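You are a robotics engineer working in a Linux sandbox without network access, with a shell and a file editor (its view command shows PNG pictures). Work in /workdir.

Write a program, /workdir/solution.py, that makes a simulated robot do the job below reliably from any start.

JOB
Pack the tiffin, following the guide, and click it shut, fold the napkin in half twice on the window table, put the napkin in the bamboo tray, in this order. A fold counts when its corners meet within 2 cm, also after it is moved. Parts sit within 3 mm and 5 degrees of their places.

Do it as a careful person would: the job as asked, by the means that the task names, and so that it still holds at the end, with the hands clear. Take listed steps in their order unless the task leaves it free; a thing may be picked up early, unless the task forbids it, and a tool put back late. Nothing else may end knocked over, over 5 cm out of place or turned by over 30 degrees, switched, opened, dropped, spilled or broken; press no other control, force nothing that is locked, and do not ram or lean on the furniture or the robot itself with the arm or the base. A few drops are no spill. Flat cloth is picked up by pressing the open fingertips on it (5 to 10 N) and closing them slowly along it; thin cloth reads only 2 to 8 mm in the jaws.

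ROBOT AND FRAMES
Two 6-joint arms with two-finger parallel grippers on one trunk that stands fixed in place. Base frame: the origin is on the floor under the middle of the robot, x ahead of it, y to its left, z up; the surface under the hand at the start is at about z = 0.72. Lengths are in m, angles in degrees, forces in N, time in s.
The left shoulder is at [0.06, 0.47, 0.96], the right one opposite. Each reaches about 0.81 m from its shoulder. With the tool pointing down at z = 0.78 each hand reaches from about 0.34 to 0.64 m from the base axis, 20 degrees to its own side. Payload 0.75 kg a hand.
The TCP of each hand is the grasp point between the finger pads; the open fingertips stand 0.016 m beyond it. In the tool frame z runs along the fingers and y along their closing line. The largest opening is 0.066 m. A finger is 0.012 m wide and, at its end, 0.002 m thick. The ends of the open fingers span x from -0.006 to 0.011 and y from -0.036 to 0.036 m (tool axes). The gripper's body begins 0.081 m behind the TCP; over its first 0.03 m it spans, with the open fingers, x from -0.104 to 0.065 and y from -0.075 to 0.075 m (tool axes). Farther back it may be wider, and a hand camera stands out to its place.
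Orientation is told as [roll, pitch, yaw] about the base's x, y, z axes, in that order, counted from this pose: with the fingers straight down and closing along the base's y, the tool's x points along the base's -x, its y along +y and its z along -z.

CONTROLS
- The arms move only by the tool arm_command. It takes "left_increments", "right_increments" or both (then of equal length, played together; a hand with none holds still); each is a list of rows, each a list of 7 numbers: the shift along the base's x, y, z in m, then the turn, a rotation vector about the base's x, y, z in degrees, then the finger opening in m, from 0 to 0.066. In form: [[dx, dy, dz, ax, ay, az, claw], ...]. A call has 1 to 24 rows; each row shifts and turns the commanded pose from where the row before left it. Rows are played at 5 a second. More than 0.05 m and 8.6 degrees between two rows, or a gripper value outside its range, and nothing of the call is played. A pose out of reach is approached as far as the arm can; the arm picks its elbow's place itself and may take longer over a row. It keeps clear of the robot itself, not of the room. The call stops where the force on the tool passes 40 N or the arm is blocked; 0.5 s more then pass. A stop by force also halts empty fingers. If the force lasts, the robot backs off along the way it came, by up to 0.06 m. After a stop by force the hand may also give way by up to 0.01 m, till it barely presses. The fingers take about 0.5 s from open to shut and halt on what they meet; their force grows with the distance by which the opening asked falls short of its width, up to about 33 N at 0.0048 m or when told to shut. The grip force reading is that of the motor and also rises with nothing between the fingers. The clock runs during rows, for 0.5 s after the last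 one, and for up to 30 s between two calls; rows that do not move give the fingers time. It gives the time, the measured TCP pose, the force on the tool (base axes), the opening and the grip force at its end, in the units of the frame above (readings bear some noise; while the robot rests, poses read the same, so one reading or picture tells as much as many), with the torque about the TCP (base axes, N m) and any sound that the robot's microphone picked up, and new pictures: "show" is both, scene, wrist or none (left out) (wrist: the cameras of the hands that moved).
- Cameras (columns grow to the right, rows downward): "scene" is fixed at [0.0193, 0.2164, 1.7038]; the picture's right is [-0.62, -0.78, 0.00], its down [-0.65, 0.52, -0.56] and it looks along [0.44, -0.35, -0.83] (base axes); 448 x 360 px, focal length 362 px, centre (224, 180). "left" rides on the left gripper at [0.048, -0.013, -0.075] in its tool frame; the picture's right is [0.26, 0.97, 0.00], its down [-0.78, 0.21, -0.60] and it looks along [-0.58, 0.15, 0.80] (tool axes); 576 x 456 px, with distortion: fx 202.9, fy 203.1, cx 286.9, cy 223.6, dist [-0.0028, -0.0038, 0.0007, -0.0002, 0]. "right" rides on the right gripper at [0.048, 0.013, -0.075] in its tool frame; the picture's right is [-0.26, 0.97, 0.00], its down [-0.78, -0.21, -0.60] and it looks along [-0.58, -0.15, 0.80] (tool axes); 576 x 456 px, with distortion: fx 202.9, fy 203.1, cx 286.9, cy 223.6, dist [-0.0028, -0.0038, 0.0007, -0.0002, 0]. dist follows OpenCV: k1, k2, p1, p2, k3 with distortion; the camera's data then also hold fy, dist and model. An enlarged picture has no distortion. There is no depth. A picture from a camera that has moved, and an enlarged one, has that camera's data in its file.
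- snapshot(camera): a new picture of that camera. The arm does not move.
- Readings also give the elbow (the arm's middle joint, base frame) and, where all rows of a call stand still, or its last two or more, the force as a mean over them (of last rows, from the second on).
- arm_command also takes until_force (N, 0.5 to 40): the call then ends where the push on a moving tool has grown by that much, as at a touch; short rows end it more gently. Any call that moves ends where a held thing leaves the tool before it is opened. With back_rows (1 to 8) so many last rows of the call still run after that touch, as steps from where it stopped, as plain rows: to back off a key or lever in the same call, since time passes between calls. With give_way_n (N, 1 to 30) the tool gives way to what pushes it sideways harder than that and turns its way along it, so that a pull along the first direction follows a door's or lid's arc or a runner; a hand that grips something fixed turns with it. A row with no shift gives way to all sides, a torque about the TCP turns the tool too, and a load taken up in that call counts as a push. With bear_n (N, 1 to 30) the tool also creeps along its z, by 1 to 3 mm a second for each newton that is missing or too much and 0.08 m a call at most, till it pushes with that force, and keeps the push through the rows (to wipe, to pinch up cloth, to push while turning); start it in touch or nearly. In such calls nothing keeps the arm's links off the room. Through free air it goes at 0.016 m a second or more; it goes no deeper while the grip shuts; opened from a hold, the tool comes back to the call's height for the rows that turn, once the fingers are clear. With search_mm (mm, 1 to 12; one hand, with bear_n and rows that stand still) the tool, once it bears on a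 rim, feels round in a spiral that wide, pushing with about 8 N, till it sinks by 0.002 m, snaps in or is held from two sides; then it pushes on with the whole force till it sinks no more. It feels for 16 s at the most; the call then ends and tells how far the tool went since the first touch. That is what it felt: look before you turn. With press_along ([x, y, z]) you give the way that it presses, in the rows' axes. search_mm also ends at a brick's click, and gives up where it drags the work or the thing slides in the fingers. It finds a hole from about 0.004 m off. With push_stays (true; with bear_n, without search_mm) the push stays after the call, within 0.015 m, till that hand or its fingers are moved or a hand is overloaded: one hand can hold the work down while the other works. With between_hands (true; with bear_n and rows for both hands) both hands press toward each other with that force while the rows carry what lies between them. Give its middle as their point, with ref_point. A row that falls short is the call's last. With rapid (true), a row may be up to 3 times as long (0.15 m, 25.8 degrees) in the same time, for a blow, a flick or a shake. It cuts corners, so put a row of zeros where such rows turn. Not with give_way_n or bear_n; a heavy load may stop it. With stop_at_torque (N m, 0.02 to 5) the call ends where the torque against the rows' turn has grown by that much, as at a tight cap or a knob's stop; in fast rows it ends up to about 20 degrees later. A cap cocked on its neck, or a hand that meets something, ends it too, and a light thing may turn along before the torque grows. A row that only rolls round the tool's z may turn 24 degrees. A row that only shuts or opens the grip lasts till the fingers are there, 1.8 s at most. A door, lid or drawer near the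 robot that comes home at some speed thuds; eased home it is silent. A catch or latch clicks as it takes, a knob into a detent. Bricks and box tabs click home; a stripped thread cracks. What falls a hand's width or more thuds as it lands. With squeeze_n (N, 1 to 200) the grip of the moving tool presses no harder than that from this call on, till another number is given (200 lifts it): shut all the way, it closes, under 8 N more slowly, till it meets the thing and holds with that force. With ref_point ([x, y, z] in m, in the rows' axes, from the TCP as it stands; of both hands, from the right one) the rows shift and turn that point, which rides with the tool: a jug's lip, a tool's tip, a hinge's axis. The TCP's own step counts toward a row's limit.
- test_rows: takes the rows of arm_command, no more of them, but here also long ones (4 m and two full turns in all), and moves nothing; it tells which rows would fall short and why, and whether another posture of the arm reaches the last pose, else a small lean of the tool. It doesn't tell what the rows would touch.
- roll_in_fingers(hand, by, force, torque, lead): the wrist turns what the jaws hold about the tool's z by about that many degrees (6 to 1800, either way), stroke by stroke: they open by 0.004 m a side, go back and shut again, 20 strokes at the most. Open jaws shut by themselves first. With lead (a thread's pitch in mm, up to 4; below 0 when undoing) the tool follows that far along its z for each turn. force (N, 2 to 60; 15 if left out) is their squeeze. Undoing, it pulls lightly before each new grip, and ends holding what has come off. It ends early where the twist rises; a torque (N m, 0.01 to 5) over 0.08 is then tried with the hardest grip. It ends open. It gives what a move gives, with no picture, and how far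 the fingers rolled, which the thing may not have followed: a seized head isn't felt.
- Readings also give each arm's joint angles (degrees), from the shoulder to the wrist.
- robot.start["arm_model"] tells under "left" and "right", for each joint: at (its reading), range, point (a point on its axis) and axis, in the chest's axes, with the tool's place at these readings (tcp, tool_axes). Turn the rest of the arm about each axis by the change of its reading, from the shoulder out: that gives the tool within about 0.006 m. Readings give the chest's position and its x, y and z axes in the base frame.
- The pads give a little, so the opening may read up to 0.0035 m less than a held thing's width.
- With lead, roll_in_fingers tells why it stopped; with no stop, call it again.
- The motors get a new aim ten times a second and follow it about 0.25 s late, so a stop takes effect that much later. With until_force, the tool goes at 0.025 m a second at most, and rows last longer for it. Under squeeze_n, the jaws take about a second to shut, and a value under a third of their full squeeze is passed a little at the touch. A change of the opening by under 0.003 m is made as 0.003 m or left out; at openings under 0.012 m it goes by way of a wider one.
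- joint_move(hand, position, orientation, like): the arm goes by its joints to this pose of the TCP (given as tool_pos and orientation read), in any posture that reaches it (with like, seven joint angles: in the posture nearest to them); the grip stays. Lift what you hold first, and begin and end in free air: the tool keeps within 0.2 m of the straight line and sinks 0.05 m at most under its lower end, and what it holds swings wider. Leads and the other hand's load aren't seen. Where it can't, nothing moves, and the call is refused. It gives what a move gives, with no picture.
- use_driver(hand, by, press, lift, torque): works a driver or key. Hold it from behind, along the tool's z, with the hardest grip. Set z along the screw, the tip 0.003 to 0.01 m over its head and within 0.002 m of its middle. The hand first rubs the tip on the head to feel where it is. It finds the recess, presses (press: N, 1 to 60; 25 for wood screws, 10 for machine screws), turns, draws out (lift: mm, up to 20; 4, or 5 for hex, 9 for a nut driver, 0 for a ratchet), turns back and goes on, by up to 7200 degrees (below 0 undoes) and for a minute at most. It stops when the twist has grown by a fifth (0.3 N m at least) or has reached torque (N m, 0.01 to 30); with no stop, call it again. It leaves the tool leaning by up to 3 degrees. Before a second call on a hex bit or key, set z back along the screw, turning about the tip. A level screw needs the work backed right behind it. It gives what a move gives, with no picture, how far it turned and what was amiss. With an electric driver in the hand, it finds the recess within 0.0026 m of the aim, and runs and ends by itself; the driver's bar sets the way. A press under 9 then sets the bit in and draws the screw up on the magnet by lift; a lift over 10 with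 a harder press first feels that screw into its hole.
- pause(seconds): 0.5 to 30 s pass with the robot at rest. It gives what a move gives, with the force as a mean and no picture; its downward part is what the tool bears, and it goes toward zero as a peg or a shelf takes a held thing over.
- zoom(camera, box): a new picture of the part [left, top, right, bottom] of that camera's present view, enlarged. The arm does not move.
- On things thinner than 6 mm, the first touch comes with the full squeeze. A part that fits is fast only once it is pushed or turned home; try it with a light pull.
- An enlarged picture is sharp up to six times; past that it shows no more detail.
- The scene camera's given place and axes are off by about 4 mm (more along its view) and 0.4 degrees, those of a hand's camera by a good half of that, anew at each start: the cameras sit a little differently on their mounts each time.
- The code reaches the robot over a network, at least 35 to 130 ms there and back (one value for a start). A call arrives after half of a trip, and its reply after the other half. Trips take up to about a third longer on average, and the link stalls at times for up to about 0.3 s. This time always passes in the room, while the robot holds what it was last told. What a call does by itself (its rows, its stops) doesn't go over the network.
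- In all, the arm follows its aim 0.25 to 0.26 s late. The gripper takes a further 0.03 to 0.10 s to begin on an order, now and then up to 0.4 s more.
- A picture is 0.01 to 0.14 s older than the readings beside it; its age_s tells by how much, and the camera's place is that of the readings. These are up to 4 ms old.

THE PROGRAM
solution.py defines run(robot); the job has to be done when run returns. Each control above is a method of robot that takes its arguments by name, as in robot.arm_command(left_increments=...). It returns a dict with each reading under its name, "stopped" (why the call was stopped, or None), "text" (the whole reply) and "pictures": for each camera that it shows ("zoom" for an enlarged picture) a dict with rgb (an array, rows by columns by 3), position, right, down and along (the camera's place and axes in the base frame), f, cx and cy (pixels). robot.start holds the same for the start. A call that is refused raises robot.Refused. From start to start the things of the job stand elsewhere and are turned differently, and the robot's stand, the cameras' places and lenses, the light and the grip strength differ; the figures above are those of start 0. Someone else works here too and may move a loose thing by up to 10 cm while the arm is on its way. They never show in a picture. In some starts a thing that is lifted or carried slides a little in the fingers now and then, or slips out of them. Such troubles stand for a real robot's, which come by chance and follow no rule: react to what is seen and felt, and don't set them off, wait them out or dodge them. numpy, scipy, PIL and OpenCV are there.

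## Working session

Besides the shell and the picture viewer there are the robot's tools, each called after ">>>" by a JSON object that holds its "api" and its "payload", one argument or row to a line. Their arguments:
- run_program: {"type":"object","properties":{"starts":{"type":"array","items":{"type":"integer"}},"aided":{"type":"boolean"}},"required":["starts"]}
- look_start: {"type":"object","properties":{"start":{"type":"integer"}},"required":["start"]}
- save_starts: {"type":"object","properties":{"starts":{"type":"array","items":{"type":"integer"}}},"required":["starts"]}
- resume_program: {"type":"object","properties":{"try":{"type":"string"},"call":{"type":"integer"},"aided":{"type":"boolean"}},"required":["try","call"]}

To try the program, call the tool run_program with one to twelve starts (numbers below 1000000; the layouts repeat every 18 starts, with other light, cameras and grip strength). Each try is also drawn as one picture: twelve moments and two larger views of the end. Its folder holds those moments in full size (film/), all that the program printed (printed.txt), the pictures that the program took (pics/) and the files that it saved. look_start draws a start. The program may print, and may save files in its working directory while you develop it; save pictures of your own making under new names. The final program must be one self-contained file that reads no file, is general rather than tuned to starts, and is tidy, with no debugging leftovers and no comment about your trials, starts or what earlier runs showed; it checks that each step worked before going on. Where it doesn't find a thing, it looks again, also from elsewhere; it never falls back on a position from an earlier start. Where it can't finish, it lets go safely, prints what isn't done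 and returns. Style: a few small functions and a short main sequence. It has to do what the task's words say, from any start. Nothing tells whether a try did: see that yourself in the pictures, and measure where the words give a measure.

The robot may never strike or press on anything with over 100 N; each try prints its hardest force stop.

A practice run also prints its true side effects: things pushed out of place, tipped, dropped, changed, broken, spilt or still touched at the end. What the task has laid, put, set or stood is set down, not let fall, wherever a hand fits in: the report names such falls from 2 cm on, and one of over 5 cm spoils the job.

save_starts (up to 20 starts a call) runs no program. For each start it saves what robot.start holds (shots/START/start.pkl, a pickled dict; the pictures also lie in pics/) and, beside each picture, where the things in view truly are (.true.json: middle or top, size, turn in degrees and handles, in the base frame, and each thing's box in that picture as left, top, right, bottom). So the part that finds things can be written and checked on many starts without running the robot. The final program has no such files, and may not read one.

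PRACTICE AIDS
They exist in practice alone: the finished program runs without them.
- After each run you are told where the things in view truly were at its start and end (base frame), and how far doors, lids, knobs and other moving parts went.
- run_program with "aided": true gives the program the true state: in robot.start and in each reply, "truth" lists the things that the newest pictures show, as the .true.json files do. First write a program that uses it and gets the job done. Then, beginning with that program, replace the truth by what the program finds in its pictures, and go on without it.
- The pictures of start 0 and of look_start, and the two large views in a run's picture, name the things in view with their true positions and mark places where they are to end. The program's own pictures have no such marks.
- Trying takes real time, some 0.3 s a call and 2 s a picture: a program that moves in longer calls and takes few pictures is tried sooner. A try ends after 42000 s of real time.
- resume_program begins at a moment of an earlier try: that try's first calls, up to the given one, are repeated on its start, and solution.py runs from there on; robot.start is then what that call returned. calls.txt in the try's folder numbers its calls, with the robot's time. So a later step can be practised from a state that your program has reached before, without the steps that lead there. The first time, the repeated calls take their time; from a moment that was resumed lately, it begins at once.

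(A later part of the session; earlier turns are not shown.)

>>> {"api": "run_program", "payload": {
  "starts": [3,5,12,0,7,8],
  "aided": true
}}

```text
start 3: the program crashed; ended at 179 s after 116 calls; force stops 0; side effects: none; picture: runs/040_start3/film.png
truly, at the start (base frame, m): yellow rice tin middle [0.53, -0.465, 0.752], turned -90.0 degrees; roti roll middle [0.294, -0.465, 0.739], turned 0.0 degrees; roti roll middle [0.354, -0.465, 0.739], turned 0.0 degrees; roti roll middle [0.426, -0.442, 0.739], turned 148.0 degrees; laddoo sweet middle [0.501, -0.255, 0.747], turned -90.0 degrees; laddoo sweet middle [0.501, -0.33, 0.747], turned -90.0 degrees; laddoo sweet middle [0.593, -0.206, 0.747], turned 36.0 degrees; laddoo sweet middle [0.569, -0.33, 0.747], turned -90.0 degrees; red tiffin tin middle [0.335, -0.602, 0.752], turned -90.0 degrees; green tiffin tin middle [0.42, -0.728, 0.755], turned -90.0 degrees; tiffin lid middle [0.52, -0.615, 0.744], turned -90.0 degrees; napkin middle [0.433, 0.092, 0.72], its own corners [[0.309, 0.237, 0.721], [0.288, -0.022, 0.721], [0.55, -0.046, 0.721], [0.571, 0.213, 0.722]], 100% lying open; window table top [0.605, -0.45, 0.72], turned -90.0 degrees; tray top [0.367, -0.265, 0.733], turned -88.0 degrees; bamboo tray middle [0.367, -0.265, 0.739], turned -88.0 degrees; blue board middle [0.435, -0.49, 0.724], turned -90.0 degrees
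truly, at the end (base frame, m): yellow rice tin middle [0.53, -0.465, 0.752], turned -90.0 degrees; roti roll middle [0.294, -0.465, 0.739], turned 0.0 degrees; roti roll middle [0.354, -0.465, 0.739], turned 0.0 degrees; roti roll middle [0.426, -0.442, 0.739], turned 148.0 degrees; laddoo sweet middle [0.501, -0.255, 0.747], turned -90.0 degrees; laddoo sweet middle [0.501, -0.33, 0.747], turned -90.0 degrees; laddoo sweet middle [0.593, -0.206, 0.747], turned 36.0 degrees; laddoo sweet middle [0.569, -0.33, 0.747], turned -90.0 degrees; red tiffin tin middle [0.335, -0.602, 0.752], turned -90.0 degrees; green tiffin tin middle [0.42, -0.728, 0.755], turned -90.0 degrees; tiffin lid middle [0.52, -0.615, 0.744], turned -90.0 degrees; napkin middle [0.386, 0.086, 0.729], its own corners [[0.276, 0.105, 0.74], [0.389, 0.136, 0.726], [0.356, 0.028, 0.727], [0.34, -0.034, 0.721]], 34% lying open; window table top [0.605, -0.45, 0.72], turned -90.0 degrees; tray top [0.367, -0.265, 0.733], turned -88.0 degrees; bamboo tray middle [0.367, -0.265, 0.739], turned -88.0 degrees
MODE S
calib 283 0.24
calibL 410 0.09
survey [435, 94] [272, 265] -5 true [437, 91]
   corners [[-2, 1], [3, 1]]
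   corners [[1, 3], [-3, 2]]
   pressed ([[-3, 3, 1], [0, -1, 2]], [-0.3, -0.1])
   closed [(0.0037, 6.0), (0.003, 8.1)]
   shut [[-3, 2, 1], [0, -1, 2]] len [261, 260, 213, 226]
   lifted [0.0019, 0.0022] len [260, 260, 196, 215]
hang t=104 {'21': 29, '30': 18}
down t=111 {'21': 6, '30': 9}
left t=124 {'21': 6, '30': 9} [[534, -5, 722], [273, -7, 721], [268, -4, 722], [528, 1, 723]] 0.733
CALL fold1 done 128.1
survey [399, 59] [270, 137] 2 true [402, 56]
CALL survey 133.7
   corners [[0, 2]]
   pressed ([[1, -3, 4], [0, 0, 4]], [-0.3, 0.3])
   closed [(0.0019, 33.1), (0.0019, 33.1)]
   shut [[0, -5, 4], [0, 1, 4]] len [244, 226, 4, 15]
   lifted [0.0015, 0.0019] len [227, 218, 31, 5]
hang t=160 {}
laid t=168 {'32': 58} [[279, 85, 728], [388, 104, 726], [351, -58, 765], [313, -52, 721]] 0.789
placed t=173 {'32': 66} [[279, 106, 746], [387, 135, 723], [361, 29, 723], [340, -34, 721]] 0.751
left t=176 {'32': 64} [[276, 105, 740], [389, 136, 726], [356, 28, 727], [340, -34, 721]] 0.751
CALL fold2 179.0
Traceback (most recent call last):
  File "solution.py", line 963, in run
    napkin_steps(d,[1]); box=survey(L,P(.41,.03,TABLE_Z)); print('CALL survey',L.reply['t']); fold2(d,box,mode); park(L); print('CALL fold2',L.reply['t']); to_tray(d,mode); R.move(P(.3,-.5,.95)); DEBUG('end')
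                                                                                                                                                            ~~~~~~~^^^^^^^^
  File "solution.py", line 952, in to_tray
    pose=R.reaching(spot,hand_pose(yaw),wrap(yaw-1,np.pi)+1); R.move(pose[0]+.08*UP,pose[1]); DEBUG('spots',{R:spot}); pinch({R:pose})
                                                              ~~~~~~^^^^^^^^^^^^^^^^^^^^^^^^
  File "solution.py", line 203, in move
    self.follow(self.line(pos, rot, step), **options)
    ~~~~~~~~~~~^^^^^^^^^^^^^^^^^^^^^^^^^^^^^^^^^^^^^^
  File "solution.py", line 198, in follow
    return follow({self: poses}, **options)
  File "solution.py", line 237, in follow
    raise Trouble(f"the {arm.side} arm cannot reach {np.round(way[-1][0], 3)}")
<run_path>.Trouble: the right arm cannot reach [0.434 0.142 0.818]

start 5: the program crashed; ended at 182 s after 115 calls; force stops 0; side effects: none; picture: runs/040_start5/film.png
truly, at the start (base frame, m): yellow rice tin middle [0.549, -0.444, 0.752], turned -105.0 degrees; roti roll middle [0.294, -0.465, 0.739], turned 0.0 degrees; roti roll middle [0.353, -0.445, 0.739], turned -95.0 degrees; roti roll middle [0.414, -0.465, 0.739], turned 0.0 degrees; laddoo sweet middle [0.514, -0.217, 0.747], turned 164.0 degrees; laddoo sweet middle [0.501, -0.33, 0.747], turned -90.0 degrees; laddoo sweet middle [0.569, -0.255, 0.747], turned -90.0 degrees; laddoo sweet middle [0.599, -0.312, 0.747], turned -76.0 degrees; red tiffin tin middle [0.335, -0.602, 0.752], turned -90.0 degrees; green tiffin tin middle [0.42, -0.728, 0.755], turned -90.0 degrees; tiffin lid middle [0.52, -0.615, 0.744], turned -90.0 degrees; napkin middle [0.371, 0.098, 0.72], its own corners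 [[0.254, 0.249, 0.721], [0.221, -0.009, 0.721], [0.481, -0.046, 0.721], [0.514, 0.212, 0.722]], 100% lying open; window table top [0.605, -0.45, 0.72], turned -90.0 degrees; tray top [0.367, -0.292, 0.733], turned -90.0 degrees; bamboo tray middle [0.367, -0.292, 0.739], turned -90.0 degrees; blue board middle [0.435, -0.49, 0.724], turned -90.0 degrees
truly, at the end (base frame, m): yellow rice tin middle [0.549, -0.444, 0.752], turned -105.0 degrees; roti roll middle [0.294, -0.465, 0.739], turned 0.0 degrees; roti roll middle [0.353, -0.445, 0.739], turned -95.0 degrees; roti roll middle [0.414, -0.465, 0.739], turned 0.0 degrees; laddoo sweet middle [0.514, -0.217, 0.747], turned 164.0 degrees; laddoo sweet middle [0.501, -0.33, 0.747], turned -90.0 degrees; laddoo sweet middle [0.569, -0.255, 0.747], turned -90.0 degrees; laddoo sweet middle [0.599, -0.312, 0.747], turned -76.0 degrees; red tiffin tin middle [0.335, -0.602, 0.752], turned -90.0 degrees; green tiffin tin middle [0.42, -0.728, 0.755], turned -90.0 degrees; tiffin lid middle [0.52, -0.615, 0.744], turned -90.0 degrees; napkin middle [0.394, 0.038, 0.729], its own corners [[0.274, 0.077, 0.732], [0.398, 0.051, 0.723], [0.349, -0.007, 0.723], [0.349, -0.077, 0.721]], 32% lying open; window table top [0.605, -0.45, 0.72], turned -90.0 degrees; tray top [0.367, -0.292, 0.733], turned -90.0 degrees; bamboo tray middle [0.367, -0.292, 0.739], turned -90.0 degrees
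MODE S
calib 249 0.26
calibL 440 0.11
survey [375, 101] [271, 265] -8 true [377, 96]
   corners [[-2, 3], [1, 1]]
   corners [[3, 4], [-2, 5]]
   pressed ([[1, -1, 1], [1, 2, 1]], [-0.1, -0.1])
   closed [(0.0022, 6.1), (0.0032, 4.7)]
   shut [[2, -2, 1], [1, 3, 1]] len [261, 260, 232, 229]
   lifted [0.0022, 0.0018] len [260, 261, 212, 209]
hang t=110 {'21': 8, '30': 24}
down t=116 {'21': 19, '30': 7}
left t=120 {'21': 17, '30': 8} [[529, -7, 722], [268, -1, 721], [274, -17, 721], [534, -1, 723]] 0.736
CALL fold1 done 123.7
survey [402, 55] [271, 141] 2 true [403, 53]
CALL survey 129.3
   corners [[0, 6]]
   pressed ([[-2, 3, 3], [2, -1, 3]], [-0.3, 0.3])
   closed [(0.0026, 5.2), (0.0024, 7.3)]
   shut [[-3, 3, 3], [3, -1, 2]] len [252, 215, 35, 10]
   lifted [0.0021, 0.0022] len [259, 209, 53, 16]
hang t=159 {}
laid t=167 {'32': 58} [[276, 78, 733], [394, 43, 724], [339, -64, 777], [336, -80, 721]] 0.796
placed t=171 {'32': 68} [[274, 77, 732], [398, 50, 723], [373, -15, 737], [349, -77, 721]] 0.752
left t=179 {} [[274, 77, 732], [398, 51, 723], [349, -7, 723], [349, -77, 721]] 0.754
CALL fold2 181.7
Traceback (most recent call last):
  File "solution.py", line 963, in run
    napkin_steps(d,[1]); box=survey(L,P(.41,.03,TABLE_Z)); print('CALL survey',L.reply['t']); fold2(d,box,mode); park(L); print('CALL fold2',L.reply['t']); to_tray(d,mode); R.move(P(.3,-.5,.95)); DEBUG('end')
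                                                                                                                                                            ~~~~~~~^^^^^^^^
  File "solution.py", line 952, in to_tray
    pose=R.reaching(spot,hand_pose(yaw),wrap(yaw-1,np.pi)+1); R.move(pose[0]+.08*UP,pose[1]); DEBUG('spots',{R:spot}); pinch({R:pose})
                                                              ~~~~~~^^^^^^^^^^^^^^^^^^^^^^^^
  File "solution.py", line 203, in move
    self.follow(self.line(pos, rot, step), **options)
    ~~~~~~~~~~~^^^^^^^^^^^^^^^^^^^^^^^^^^^^^^^^^^^^^^
  File "solution.py", line 198, in follow
    return follow({self: poses}, **options)
  File "solution.py", line 237, in follow
    raise Trouble(f"the {arm.side} arm cannot reach {np.round(way[-1][0], 3)}")
<run_path>.Trouble: the right arm cannot reach [0.423 0.078 0.818]

start 12: the program crashed; ended at 198 s after 129 calls; force stops 0; side effects: none; picture: runs/040_start12/film.png
truly, at the start (base frame, m): yellow rice tin middle [0.53, -0.465, 0.752], turned -90.0 degrees; roti roll middle [0.294, -0.465, 0.739], turned 0.0 degrees; roti roll middle [0.354, -0.465, 0.739], turned 0.0 degrees; roti roll middle [0.414, -0.465, 0.739], turned 0.0 degrees; laddoo sweet middle [0.501, -0.255, 0.747], turned -90.0 degrees; laddoo sweet middle [0.501, -0.33, 0.747], turned -90.0 degrees; laddoo sweet middle [0.558, -0.212, 0.747], turned 65.0 degrees; laddoo sweet middle [0.587, -0.304, 0.747], turned -101.0 degrees; red tiffin tin middle [0.335, -0.602, 0.752], turned -90.0 degrees; green tiffin tin middle [0.42, -0.728, 0.755], turned -90.0 degrees; tiffin lid middle [0.52, -0.615, 0.744], turned -90.0 degrees; napkin middle [0.392, 0.161, 0.72], its own corners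 [[0.261, 0.299, 0.721], [0.253, 0.039, 0.721], [0.516, 0.028, 0.721], [0.524, 0.287, 0.722]], 100% lying open; tray top [0.367, -0.292, 0.733], turned -90.0 degrees; blue board middle [0.435, -0.49, 0.724], turned -90.0 degrees; bamboo tray middle [0.367, -0.292, 0.739], turned -90.0 degrees; tiffin guide middle [0.761, -0.485, 0.853], turned -86.0 degrees
truly, at the end (base frame, m): yellow rice tin middle [0.53, -0.465, 0.752], turned -90.0 degrees; roti roll middle [0.294, -0.465, 0.739], turned 0.0 degrees; roti roll middle [0.354, -0.465, 0.739], turned 0.0 degrees; roti roll middle [0.414, -0.465, 0.739], turned 0.0 degrees; laddoo sweet middle [0.501, -0.255, 0.747], turned -90.0 degrees; laddoo sweet middle [0.501, -0.33, 0.747], turned -90.0 degrees; laddoo sweet middle [0.558, -0.212, 0.747], turned 65.0 degrees; laddoo sweet middle [0.587, -0.304, 0.747], turned -101.0 degrees; red tiffin tin middle [0.335, -0.602, 0.752], turned -90.0 degrees; green tiffin tin middle [0.42, -0.728, 0.755], turned -90.0 degrees; tiffin lid middle [0.52, -0.615, 0.744], turned -90.0 degrees; napkin middle [0.349, 0.055, 0.731], its own corners [[0.301, 0.038, 0.731], [0.362, 0.04, 0.727], [0.299, -0.009, 0.721], [0.297, -0.042, 0.721]], 28% lying open; tray top [0.367, -0.292, 0.733], turned -90.0 degrees; bamboo tray middle [0.367, -0.292, 0.739], turned -90.0 degrees
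, 721]
survey [386, 64] [271, 266] 2 true [385, 62]
   corners [[-1, 2], [2, 2]]
   corners [[3, 4], [-1, 5]]
   pressed ([[-1, 0, 1], [-1, -1, 0]], [-0.2, -0.5])
   closed [(0.0031, 4.0), (0.0034, 4.7)]
   shut [[1, 1, 1], [-1, 0, 0]] len [260, 260, 218, 229]
   lifted [0.0017, 0.0019] len [260, 260, 200, 216]
hang t=125 {'21': 6, '30': 16}
down t=134 {'21': 3, '30': 7}
left t=139 {'21': 3, '30': 6} [[526, -7, 722], [266, -6, 721], [263, -6, 721], [522, -2, 723]] 0.734
CALL fold1 done 142.5
survey [403, 58] [264, 140] 1 true [402, 56]
CALL survey 148.3
   corners [[1, 4]]
   pressed ([[-1, 0, 3], [1, 1, 3]], [-0.5, 0.3])
   closed [(0.0029, 5.1), (0.0024, 6.8)]
   shut [[-2, -2, 3], [2, 2, 3]] len [247, 226, 11, 10]
   lifted [0.0019, 0.0022] len [259, 214, 37, 13]
hang t=177 {}
laid t=185 {'32': 64} [[292, 34, 723], [371, 14, 726], [341, -64, 764], [294, -58, 721]] 0.793
placed t=191 {'10': 61, '20': 46, '32': 32} [[299, 36, 727], [360, 42, 728], [302, -10, 722], [298, -42, 721]] 0.754
left t=195 {'10': 61, '20': 48, '32': 33} [[301, 38, 731], [362, 40, 727], [299, -9, 721], [297, -42, 721]] 0.755
CALL fold2 198.1
Traceback (most recent call last):
  File "solution.py", line 963, in run
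    napkin_steps(d,[1]); box=survey(L,P(.41,.03,TABLE_Z)); print('CALL survey',L.reply['t']); fold2(d,box,mode); park(L); print('CALL fold2',L.reply['t']); to_tray(d,mode); R.move(P(.3,-.5,.95)); DEBUG('end')
                                                                                                                                                            ~~~~~~~^^^^^^^^
  File "solution.py", line 952, in to_tray
    pose=R.reaching(spot,hand_pose(yaw),wrap(yaw-1,np.pi)+1); R.move(pose[0]+.08*UP,pose[1]); DEBUG('spots',{R:spot}); pinch({R:pose})
                                                              ~~~~~~^^^^^^^^^^^^^^^^^^^^^^^^
  File "solution.py", line 203, in move
    self.follow(self.line(pos, rot, step), **options)
    ~~~~~~~~~~~^^^^^^^^^^^^^^^^^^^^^^^^^^^^^^^^^^^^^^
  File "solution.py", line 198, in follow
    return follow({self: poses}, **options)
  File "solution.py", line 237, in follow
    raise Trouble(f"the {arm.side} arm cannot reach {np.round(way[-1][0], 3)}")
<run_path>.Trouble: the right arm cannot reach [0.392 0.068 0.818]

start 0: the program crashed; ended at 193 s after 133 calls; force stops 0; side effects: none; picture: runs/040_start0/film.png
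truly, at the start (base frame, m): yellow rice tin middle [0.53, -0.465, 0.752], turned -90.0 degrees; roti roll middle [0.294, -0.465, 0.739], turned 0.0 degrees; roti roll middle [0.437, -0.562, 0.739], turned -176.0 degrees; roti roll middle [0.414, -0.465, 0.739], turned 0.0 degrees; laddoo sweet middle [0.496, -0.31, 0.747], turned 172.0 degrees; laddoo sweet middle [0.563, -0.206, 0.747], turned -82.0 degrees; laddoo sweet middle [0.587, -0.339, 0.747], turned 156.0 degrees; red tiffin tin middle [0.335, -0.602, 0.752], turned -90.0 degrees; green tiffin tin middle [0.42, -0.728, 0.755], turned -90.0 degrees; tiffin lid middle [0.52, -0.615, 0.744], turned -90.0 degrees; napkin middle [0.421, 0.065, 0.72], its own corners [[0.334, 0.235, 0.721], [0.253, -0.012, 0.721], [0.502, -0.097, 0.721], [0.582, 0.15, 0.722]], 100% lying open; window table top [0.605, -0.45, 0.72], turned -90.0 degrees; tray top [0.367, -0.292, 0.733], turned -90.0 degrees; blue board middle [0.435, -0.49, 0.724], turned -90.0 degrees; bamboo tray middle [0.367, -0.292, 0.739], turned -90.0 degrees
truly, at the end (base frame, m): yellow rice tin middle [0.53, -0.465, 0.752], turned -90.0 degrees; roti roll middle [0.437, -0.562, 0.739], turned -176.0 degrees; roti roll middle [0.414, -0.465, 0.739], turned 0.0 degrees; laddoo sweet middle [0.501, -0.255, 0.747], turned -90.0 degrees; laddoo sweet middle [0.496, -0.31, 0.747], turned 172.0 degrees; laddoo sweet middle [0.563, -0.206, 0.747], turned -82.0 degrees; laddoo sweet middle [0.587, -0.339, 0.747], turned 156.0 degrees; red tiffin tin middle [0.335, -0.602, 0.752], turned -90.0 degrees; green tiffin tin middle [0.42, -0.728, 0.755], turned -90.0 degrees; tiffin lid middle [0.52, -0.615, 0.744], turned -90.0 degrees; napkin middle [0.411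, 0.084, 0.726], its own corners [[0.521, 0.024, 0.722], [0.291, 0.075, 0.721], [0.408, 0.045, 0.723], [0.505, 0.021, 0.721]], 39% lying open; window table top [0.605, -0.45, 0.72], turned -90.0 degrees; tray top [0.367, -0.292, 0.733], turned -90.0 degrees; bamboo tray middle [0.367, -0.292, 0.739], turned -90.0 degrees
MODE flip
calib 266 0.26
calibL 438 0.1
survey [430, 62] [291, 266] -19 true [422, 61]
   corners [[1, 4], [2, 3]]
   corners [[3, 4], [0, 5]]
   pressed ([[-1, 0, 1], [-2, -3, 2]], [-0.5, -0.0])
   closed [(0.0022, 4.5), (0.0029, 5.5)]
   shut [[0, 0, 1], [0, -3, 2]] len [260, 260, 212, 228]
   lifted [0.0022, 0.0022] len [262, 260, 203, 217]
hang t=109 {'21': 18, '30': 13}
down t=115 {'21': 9, '30': 8}
left t=119 {'21': 9, '30': 9} [[547, 17, 722], [288, -13, 721], [281, -7, 722], [539, 21, 722]] 0.733
CALL fold1 done 123.0
survey [416, 67] [294, 141] 5 true [405, 61]
CALL survey 128.9
   corners [[0, 1]]
   pressed ([[0, 2, 3], [0, 0, 4]], [-0.3, 0.4])
   closed [(0.0018, 32.4), (0.0018, 33.4)]
   shut [[-2, 1, 3], [1, 1, 4]] len [247, 228, 9, 12]
   lifted [0.0018, 0.0018] len [259, 215, 34, 15]
over t=158 {'30': 16, '32': 61}
placed t=162 {'30': 16} [[525, 29, 722], [324, 63, 721], [408, 41, 722], [509, 26, 721]] 0.748
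left t=166 {'30': 17} [[521, 26, 722], [313, 67, 721], [409, 42, 723], [505, 22, 721]] 0.756
CALL fold2 169.4
   pressed ([[1, 2, 2]], [-0.2])
   closed [(0.0, 25.5)]
   shut [[7, 1, 3]] len [232, 100, 119, 16]
   lifted [0.0] len [236, 100, 121, 16]
Traceback (most recent call last):
  File "solution.py", line 963, in run
    napkin_steps(d,[1]); box=survey(L,P(.41,.03,TABLE_Z)); print('CALL survey',L.reply['t']); fold2(d,box,mode); park(L); print('CALL fold2',L.reply['t']); to_tray(d,mode); R.move(P(.3,-.5,.95)); DEBUG('end')
                                                                                                                                                            ~~~~~~~^^^^^^^^
  File "solution.py", line 955, in to_tray
    carry(holds,0,[(spot-.04*out+.1*UP,0),(at(spot-.06*out,.76+H),0)]+[(at(end-.17*out,.76+H),0)]*3); DEBUG('hang')
    ~~~~~^^^^^^^^^^^^^^^^^^^^^^^^^^^^^^^^^^^^^^^^^^^^^^^^^^^^^^^^^^^^^^^^^^^^^^^^^^^^^^^^^^^^^^^^^^^
  File "solution.py", line 739, in carry
    sweep(ways, step)
    ~~~~~^^^^^^^^^^^^
  File "solution.py", line 256, in sweep
    return follow(poses)
  File "solution.py", line 237, in follow
    raise Trouble(f"the {arm.side} arm cannot reach {np.round(way[-1][0], 3)}")
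<run_path>.Trouble: the right arm cannot reach [ 0.298 -0.223  0.904]

start 7: the program crashed; ended at 184 s after 138 calls; force stops 0; side effects: none; picture: runs/040_start7/film.png
truly, at the start (base frame, m): yellow rice tin middle [0.525, -0.463, 0.752], turned -90.0 degrees; roti roll middle [0.289, -0.462, 0.739], turned 0.0 degrees; roti roll middle [0.339, -0.478, 0.739], turned -157.0 degrees; roti roll middle [0.409, -0.462, 0.739], turned 0.0 degrees; laddoo sweet middle [0.497, -0.253, 0.747], turned -90.0 degrees; laddoo sweet middle [0.497, -0.328, 0.747], turned -90.0 degrees; laddoo sweet middle [0.565, -0.253, 0.747], turned -90.0 degrees; laddoo sweet middle [0.565, -0.328, 0.747], turned -90.0 degrees; red tiffin tin middle [0.329, -0.599, 0.752], turned -90.0 degrees; green tiffin tin middle [0.414, -0.725, 0.755], turned -90.0 degrees; tiffin lid middle [0.514, -0.613, 0.744], turned -90.0 degrees; napkin middle [0.403, 0.103, 0.72], its own corners [[0.305, 0.267, 0.721], [0.24, 0.015, 0.721], [0.494, -0.054, 0.721], [0.559, 0.198, 0.722]], 100% lying open; window table top [0.605, -0.45, 0.72], turned -90.0 degrees; tray top [0.363, -0.289, 0.733], turned -90.0 degrees; blue board middle [0.43, -0.488, 0.724], turned -90.0 degrees; bamboo tray middle [0.363, -0.289, 0.739], turned -90.0 degrees
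truly, at the end (base frame, m): yellow rice tin middle [0.525, -0.463, 0.752], turned -90.0 degrees; roti roll middle [0.289, -0.462, 0.739], turned 0.0 degrees; roti roll middle [0.339, -0.478, 0.739], turned -157.0 degrees; roti roll middle [0.409, -0.462, 0.739], turned 0.0 degrees; laddoo sweet middle [0.497, -0.253, 0.747], turned -90.0 degrees; laddoo sweet middle [0.497, -0.328, 0.747], turned -90.0 degrees; laddoo sweet middle [0.565, -0.253, 0.747], turned -90.0 degrees; laddoo sweet middle [0.565, -0.328, 0.747], turned -90.0 degrees; red tiffin tin middle [0.329, -0.599, 0.752], turned -90.0 degrees; green tiffin tin middle [0.414, -0.725, 0.755], turned -90.0 degrees; tiffin lid middle [0.514, -0.613, 0.744], turned -90.0 degrees; napkin middle [0.446, 0.071, 0.725], its own corners [[0.516, 0.018, 0.722], [0.399, 0.1, 0.737], [0.449, 0.006, 0.723], [0.502, -0.007, 0.723]], 27% lying open; window table top [0.605, -0.45, 0.72], turned -90.0 degrees; tray top [0.363, -0.289, 0.733], turned -90.0 degrees; bamboo tray middle [0.363, -0.289, 0.739], turned -90.0 degrees
, [-2, -4, 1]], [-0.6, -0.3])
   closed [(0.0019, 32.1), (0.0019, 30.3)]
   shut [[-4, -1, 1], [3, -6, 0]] len [260, 260, 230, 229]
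   lifted [0.0019, 0.0019] len [260, 259, 215, 219]
hang t=100 {'21': 7, '30': 20}
down t=107 {'21': 21, '30': 21}
left t=111 {'21': 21, '30': 22} [[536, 9, 722], [275, 7, 721], [269, -13, 721], [528, -11, 722]] 0.745
CALL fold1 done 115.1
survey [404, 53] [269, 151] 2 true [408, 52]
CALL survey 120.8
   corners [[-2, 4]]
   pressed ([[0, -3, 4], [-1, 1, 2]], [-0.5, 0.5])
  !! t=139.0 ['stopped in row 7 (left hand): the held thing left the tool; the commanded pose is now the measured one']
   closed [(0.0115, 1.3), (0.0107, 0.8)]
   closed [(0.0019, 26.5), (0.0019, 28.3)]
   shut [[0, -10, 4], [2, 7, 2]] len [256, 225, 20, 34]
   lifted [0.0019, 0.0019] len [260, 221, 49, 30]
over t=151 {'30': 30}
placed t=157 {'20': 56, '30': 29, '32': 41} [[516, 18, 722], [404, 100, 739], [462, 3, 723], [502, -7, 722]] 0.748
left t=161 {'20': 68, '30': 29, '32': 55} [[516, 18, 722], [399, 100, 739], [449, 6, 723], [502, -7, 722]] 0.754
CALL fold2 164.0
   pressed ([[0, -1, 0]], [-0.2])
   closed [(0.0, 24.8)]
   shut [[7, -4, 0]] len [144, 55, 107, 29]
   lifted [0.0] len [144, 55, 107, 29]
Traceback (most recent call last):
  File "solution.py", line 963, in run
    napkin_steps(d,[1]); box=survey(L,P(.41,.03,TABLE_Z)); print('CALL survey',L.reply['t']); fold2(d,box,mode); park(L); print('CALL fold2',L.reply['t']); to_tray(d,mode); R.move(P(.3,-.5,.95)); DEBUG('end')
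                                                                                                                                                            ~~~~~~~^^^^^^^^
  File "solution.py", line 955, in to_tray
    carry(holds,0,[(spot-.04*out+.1*UP,0),(at(spot-.06*out,.76+H),0)]+[(at(end-.17*out,.76+H),0)]*3); DEBUG('hang')
    ~~~~~^^^^^^^^^^^^^^^^^^^^^^^^^^^^^^^^^^^^^^^^^^^^^^^^^^^^^^^^^^^^^^^^^^^^^^^^^^^^^^^^^^^^^^^^^^^
  File "solution.py", line 739, in carry
    sweep(ways, step)
    ~~~~~^^^^^^^^^^^^
  File "solution.py", line 256, in sweep
    return follow(poses)
  File "solution.py", line 237, in follow
    raise Trouble(f"the {arm.side} arm cannot reach {np.round(way[-1][0], 3)}")
<run_path>.Trouble: the right arm cannot reach [ 0.302 -0.221  0.904]

start 8: the program ran to its end; ended at 212 s after 147 calls; force stops 0; side effects: none; picture: runs/040_start8/film.png
truly, at the start (base frame, m): yellow rice tin middle [0.53, -0.465, 0.752], turned -90.0 degrees; roti roll middle [0.286, -0.484, 0.739], turned 3.0 degrees; roti roll middle [0.354, -0.465, 0.739], turned 0.0 degrees; roti roll middle [0.414, -0.465, 0.739], turned 0.0 degrees; laddoo sweet middle [0.456, -0.22, 0.747], turned -20.0 degrees; laddoo sweet middle [0.501, -0.33, 0.747], turned -90.0 degrees; laddoo sweet middle [0.566, -0.212, 0.747], turned 37.0 degrees; laddoo sweet middle [0.534, -0.274, 0.747], turned 173.0 degrees; red tiffin tin middle [0.335, -0.602, 0.752], turned -90.0 degrees; green tiffin tin middle [0.42, -0.728, 0.755], turned -90.0 degrees; tiffin lid middle [0.52, -0.615, 0.744], turned -90.0 degrees; napkin middle [0.398, 0.098, 0.72], its own corners [[0.26, 0.229, 0.721], [0.266, -0.031, 0.721], [0.529, -0.029, 0.721], [0.523, 0.231,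 0.722]], 100% lying open; window table top [0.605, -0.45, 0.72], turned -90.0 degrees; tray top [0.314, -0.304, 0.733], turned -88.0 degrees; bamboo tray middle [0.314, -0.304, 0.739], turned -88.0 degrees; blue board middle [0.435, -0.49, 0.724], turned -90.0 degrees
truly, at the end (base frame, m): yellow rice tin middle [0.53, -0.465, 0.752], turned -90.0 degrees; roti roll middle [0.286, -0.484, 0.739], turned 3.0 degrees; roti roll middle [0.354, -0.465, 0.739], turned 0.0 degrees; roti roll middle [0.414, -0.465, 0.739], turned 0.0 degrees; laddoo sweet middle [0.456, -0.22, 0.747], turned -20.0 degrees; laddoo sweet middle [0.501, -0.33, 0.747], turned -90.0 degrees; laddoo sweet middle [0.566, -0.212, 0.747], turned 37.0 degrees; laddoo sweet middle [0.534, -0.274, 0.747], turned 173.0 degrees; red tiffin tin middle [0.335, -0.602, 0.752], turned -90.0 degrees; green tiffin tin middle [0.42, -0.728, 0.755], turned -90.0 degrees; tiffin lid middle [0.52, -0.615, 0.744], turned -90.0 degrees; napkin middle [0.427, 0.07, 0.725], its own corners [[0.478, -0.011, 0.722], [0.421, 0.016, 0.724], [0.417, 0.012, 0.725], [0.477, -0.005, 0.724]], 26% lying open; blue board middle [0.435, -0.49, 0.724], turned -90.0 degrees; bamboo tray middle [0.314, -0.304, 0.739], turned -88.0 degrees
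MODE flip
calib 290 0.28
calibL 534 0.13
survey [406, 97] [272, 266] 1 true [405, 94]
   corners [[-1, 3], [2, 1]]
   corners [[4, 3], [-3, 4]]
   pressed ([[-1, -1, 1], [-2, 1, 0]], [-0.4, -0.5])
   closed [(0.0022, 7.2), (0.0026, 3.7)]
   shut [[0, -1, 1], [0, 2, 0]] len [261, 260, 231, 227]
   lifted [0.0022, 0.0024] len [260, 259, 214, 209]
hang t=106 {'21': 19, '30': 17}
down t=116 {'21': 7, '30': 7}
left t=120 {'21': 7, '30': 6} [[528, -4, 722], [268, 2, 721], [268, -5, 722], [528, 2, 723]] 0.733
CALL fold1 done 123.4
survey [402, 59] [268, 140] 0 true [402, 57]
CALL survey 129.1
   corners [[0, -3]]
   pressed ([[-2, 2, 2], [-2, -1, 2]], [-0.2, 0.2])
   closed [(0.0026, 3.8), (0.0039, 6.9)]
   shut [[0, 1, 3], [0, -1, 2]] len [229, 228, 3, 6]
   lifted [0.0015, 0.0037] len [212, 211, 4, 7]
over t=160 {'21': 2, '30': 7, '31': 66, '32': 67}
placed t=166 {'10': 54, '20': 55, '21': 2, '30': 7, '31': 50, '32': 50} [[505, -11, 722], [453, 4, 724], [452, 2, 725], [502, -5, 724]] 0.746
left t=169 {'10': 64, '20': 65, '21': 5, '30': 7, '31': 60, '32': 61} [[505, -11, 722], [443, 4, 725], [441, -1, 725], [502, -5, 723]] 0.747
CALL fold2 171.9
   pressed ([[0, 0, 2]], [0.0])
   closed [(0.0, 25.7)]
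   shut [[7, -5, 2]] len [64, 62, 4, 7]
   lifted [0.0] len [63, 62, 6, 6]
hang t=201 {'10': 63, '20': 65, '21': 6, '30': 6, '31': 60, '32': 62}
placed t=207 {'10': 63, '20': 65, '21': 6, '30': 6, '31': 60, '32': 62} [[478, -11, 722], [421, 16, 724], [417, 12, 725], [477, -5, 724]] 0.746
left t=210 {'10': 63, '20': 65, '21': 6, '30': 6, '31': 60, '32': 62} [[478, -11, 722], [421, 16, 724], [417, 12, 725], [477, -5, 724]] 0.746
end t=212 {'10': 63, '20': 65, '21': 6, '30': 6, '31': 60, '32': 62} [[478, -11, 722], [421, 16, 724], [417, 12, 725], [477, -5, 724]] 0.746
```

```bash
cd /workdir
cat > t15.py <<'E'
def carry(holds,angle,places,step=0.02):
    ways={arm:[] for arm in holds}
    for point,spin,trail in places:
        for arm,(tip,rot) in holds.items():
            tip,toward=point+turn(spin*UP)@tip,angle+spin
            rot=leaning(trail,toward)@turn(spin*UP)@rot
            ways[arm].append(arm.reaching(tip,rot,toward+np.pi*(heading(toward)@(tip-arm.shoulder)<0)))
    sweep(ways,step); return {arm:way[-1] for arm,way in ways.items()}
def report(d,tag,ahead,n,pic=False):
    if DRY: return
    r=d.scene(at(d.R.tip-.06*ahead,.75),.17)
    if pic: cv2.imwrite('z_%02d_%s.png'%(d.n,tag.split()[0]),r['pictures']['zoom']['rgb'][...,::-1]); d.n+=1
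    c=corners(d); B=np.array([ahead,np.cross(UP,ahead),UP]); m=lambda v:(v*1e3).round().astype(int).tolist()
    if n==1: print(' ',tag,m((B@(c[1]-c[2]))[:3 if tag=='hang' else 2]),m((B@(c[0]-c[3]))[:3 if tag=='hang' else 2]))
    else: print(' ',tag,'max',round(1e3*max(np.linalg.norm(a-b) for a in c for b in c)),m(((c-c.mean(0))@B.T)[:,:3 if tag=='hang' else 2]))
def lay(d,holds,angle,end,toward,run,trail,H,n,floor=TABLE_Z,first=False,sign=1):
    start,ahead=at(np.mean([a.tip for a in holds],0),floor),heading(toward); spin=wrap(toward-np.pi-angle,np.pi); begin=end-run*ahead; high=(H+.035)*UP
    s0=0 if first else spin
    if first: settle(carry(holds,angle,[(start+.03*UP,0,0)]),.003); DEBUG('lifted')
    else: start=start+0; carry(holds,angle,[(at(start,TABLE_Z)+.05*(at(d.back,0))+.09*UP,d.spin,0)]); s0=d.spin; start=start+.07*d.back
    carry(holds,angle,[(start+(begin-start)*k+high,s0+(spin-s0)*k,0) for k in(0,.25,.5,.75,1,1,1)]); report(d,'hang',ahead,n,first)
    t=sign*trail
    settle(carry(holds,angle,[(end+w*ahead+h*UP,spin,t*k) for w,h,k in((.02-run,H-.003,.2),(-.1,H-.022,.5),(-.03,.028,1),(0,.014,1))],.012),.004)
    report(d,'down %d'%np.degrees(trail),ahead,n,True); d.spin,d.back=spin,-ahead
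    return lambda:let_go(d,holds,angle,end,ahead,spin,t,n)
def let_go(d,holds,angle,end,ahead,spin,t,n):
    for a in holds: a.opening=.02
    play({a:[[0]*6+[w] for w in(.012,.02)] for a in holds})
    carry(holds,angle,[(end+.02*ahead+.035*UP,spin,t),(end+.025*ahead+.1*UP,spin,0)],.01); report(d,'left',ahead,n,True)
def fold1(d,box,trails):
    L,R=d.L,d.R; middle,sides,angle=box; signs={L:1,R:-1}; rot=hand_pose(angle-np.pi/2)
    inward={a:-s*heading(angle+np.pi/2) for a,s in signs.items()}; spots={a:middle-inward[a]*sides[1]/2 for a in signs}; L.opening=R.opening=PINCH
    for h in(.2,.11): settle({a:a.reaching(spots[a]+h*UP,rot) for a in signs},h/8)
    spots={a:edge_middle(Cloth([look(a)],spots[a],.2),spots[a],inward[a])+.016*inward[a] for a in signs}
    poses={a:a.reaching(spots[a],rot,bearing(inward[a])) for a in signs}; DEBUG('spots',spots); pinch(poses)
    half=unit(at(L.tip-R.tip,0))*(gap(*spots.values())-SLACK)/2; holds={a:(s*half,poses[a][1]) for a,s in signs.items()}
    for k,t in enumerate(trails): done=lay(d,holds,bearing(half)-np.pi/2,P(.345,.02,TABLE_Z),D(193),.17,D(t),HANGING,1,first=k==0)
    done()
def fold2(d,box,w,trails):
    R=d.R; middle,sides,angle=box; angle=angle+np.pi/2; R.opening=w; rot=hand_pose(angle-np.pi/2)
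    if not DRY:
        c=np.array([mine(d,k) for k in corners(d)]); true=c.mean(0)-.062*heading(angle-np.pi/2); print('  box off',((middle-true)*1e3).round()[:2]); middle=at(true,TABLE_Z+.001)
    pose=R.reaching(middle,rot,angle-np.pi/2); R.move(pose[0]+.1*UP,pose[1]); DEBUG('spots',{R:middle}); pinch({R:pose})
    holds={R:(np.zeros(3),pose[1])}; H=(NAPKIN-w)/2
    for k,t in enumerate(trails): lay(d,holds,angle,P(.36,-.06,TABLE_Z),D(-90),.17,D(t),H,2,first=k==0)
    tray=mine(d,d.true('bamboo tray')[0]['centre'])
    lay(d,holds,angle,at(tray,TRAY_FLOOR)+.05*Y,D(90),.18,D(25),H,2,floor=TRAY_FLOOR+.01,sign=-1)()
def run(robot):
    d=Dev(robot); L,R=d.L,d.R; hook(d); c=d.true('napkin')[0]['centre']; w=(.04,.05,.066)[int(1e3*c[0]+1e3*c[1])%3]; print('W',w)
    try:
        L.move(P(.3,.3,.95)); d.calib(); calibL(d); napkin_hooks(d); edge=d.board[0]-.22
        dbg=DEBUG; globals()['DEBUG']=lambda tag,*a:None if tag in('survey','corners','slid','closed') else dbg(tag,*a)
        if DRY: d.boxes=[(P(.4,.07,.72),P(.26,.26,0),float(os.environ.get('YAW',0))),(P(.40,.035,.72),P(.13,.26,0),.22)]
        box=survey(L,P(edge+.2,.1,TABLE_Z))
        for _ in range(3):
            if gap(box[0]+.115*heading(box[2]-np.pi/2),R.shoulder)<.595 and box[0][0]>.33: break
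            mid=P(max(.39,edge+.16),.06,TABLE_Z); slide_napkin(L,box[0],mid-box[0]); box=survey(L,mid)
        fold1(d,box,(28,0,28)); park(R); box=survey(L,P(.4,.03,TABLE_Z)); park(L); print('CALL',L.reply['t']); fold2(d,box,w,(0,28))
    finally: d.save()
E
cat t_common.py t_naph.py t15.py > t.py; ./build.sh t.py; for y in -0.3 0 0.2; do YAW=$y DRY=1 python3 dry.py 8 2>&1| tail -1; done; python3 - <<'E'
import json
for n in range(18):
    o=[t for t in json.load(open(f'/workdir/shots/{n}/pics/000_scene.true.json'))['things'] if t['name']=='napkin']
    print(n,int(1e3*o[0]['centre'][0]+1e3*o[0]['centre'][1])%3,end='; ')
E
```

```text
<run_path>.Trouble: the right arm cannot reach [ 0.42  -0.083  0.826]
dry ok 177.0 70
<run_path>.Trouble: the right arm cannot reach [ 0.363 -0.096  0.748]
0 0; 1 0; 2 0; 3 0; 4 2; 5 1; 6 1; 7 2; 8 1; 9 2; 10 0; 11 0; 12 1; 13 2; 14 0; 15 0; 16 1; 17 2; 
```

```bash
cd /workdir; cat > a.py <<'E'
from off import *
d=load('data/s39_5.pkl',5); L,R=d.L,d.R
print(np.degrees(R.limits).round().tolist())
for ang in(-15,0,15):
  for trail in (0,20,30):
    out=[]
    for A,s in((L,1),(R,-1)):
      for q in(90,-90):
        tip=P(.345,.02,.734)+s*.114*heading(D(ang+90)); rot=leaning(D(trail),D(ang))@hand_pose(D(ang+q)); p=A.posture(*tip_pose(tip,rot),margin=-1)
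        out.append('%s%+d:%s'%(A.side[0],q,None if p is None else np.degrees(p[3:]).round().astype(int).tolist()))
    print(ang,trail,*out)
E
python3 a.py
```

```text
[[-175.0, 175.0], [-104.0, 70.0], [2.0, 178.0], [-175.0, 175.0], [-105.0, 126.0], [-175.0, 175.0]]
-15 0 l+90:[0, 48, 122] l-90:[0, 49, -57] r+90:[0, 48, -19] r-90:[0, 47, 161]
-15 20 l+90:[-30, 24, 154] l-90:[-30, 25, -26] r+90:[-29, 44, 11] r-90:[-30, 43, -168]
-15 30 l+90:[-68, 20, -167] l-90:[-66, 21, 12] r+90:[-43, 47, 26] r-90:[-44, 46, -153]
0 0 l+90:[0, 44, 139] l-90:[0, 45, -40] r+90:[0, 50, -37] r-90:[0, 49, 142]
0 20 l+90:[-35, 30, 177] l-90:[-34, 31, -3] r+90:[-30, 36, -5] r-90:[-31, 35, 175]
0 30 l+90:[-60, 31, -156] l-90:[-58, 32, 22] r+90:[-51, 36, 17] r-90:[-52, 35, -162]
15 0 l+90:[0, 42, 158] l-90:[0, 43, -22] r+90:[0, 53, -54] r-90:[0, 53, 125]
15 20 l+90:[-33, 38, -166] l-90:[-32, 39, 13] r+90:[-27, 30, -27] r-90:[-27, 29, 153]
15 30 l+90:[-49, 41, -148] l-90:[-48, 42, 31] r+90:[-56, 25, 3] r-90:[-57, 24, -176]
```

```bash
cd /workdir; python3 - <<'E'
s=open('t15.py').read()
s=s.replace("signs={L:1,R:-1}; rot=hand_pose(angle-np.pi/2)\n","signs={L:1,R:-1}; rot={a:hand_pose(angle-s*np.pi/2,.21,angle-s*np.pi/2) for a,s in signs.items()}\n")
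s=s.replace("a.reaching(spots[a]+h*UP,rot) for","a.reaching(spots[a]+h*UP,rot[a],bearing(inward[a])) for").replace("a.reaching(spots[a],rot,bearing","a.reaching(spots[a],rot[a],bearing")
s=s.replace("P(.345,.02,TABLE_Z),D(193)","P(.34,.025,TABLE_Z),D(188)")
open('t15.py','w').write(s)
E
cat t_common.py t_naph.py t15.py > t.py; ./build.sh t.py; for y in -0.3 0 0.2; do YAW=$y DRY=1 python3 dry.py 8 2>&1| tail -1; done
```

```text
<run_path>.Trouble: the left arm cannot reach [0.438 0.194 0.936]
<run_path>.Trouble: the left arm cannot reach [0.374 0.03  0.956]
dry ok 178.4 70
```

```bash
cd /workdir; sed -i 's/for yaw in (0.0, side \* np.pi \/ 2):/for yaw in (0.0, -side * np.pi \/ 2):/' src/70_napkin.py; ./build.sh t.py; for y in -0.3 0 0.2; do YAW=$y DRY=1 python3 dry.py 8 2>&1| tail -1; done
```

```text
dry ok 177.40000000000003 69
dry ok 176.8 69
dry ok 177.00000000000003 69
```

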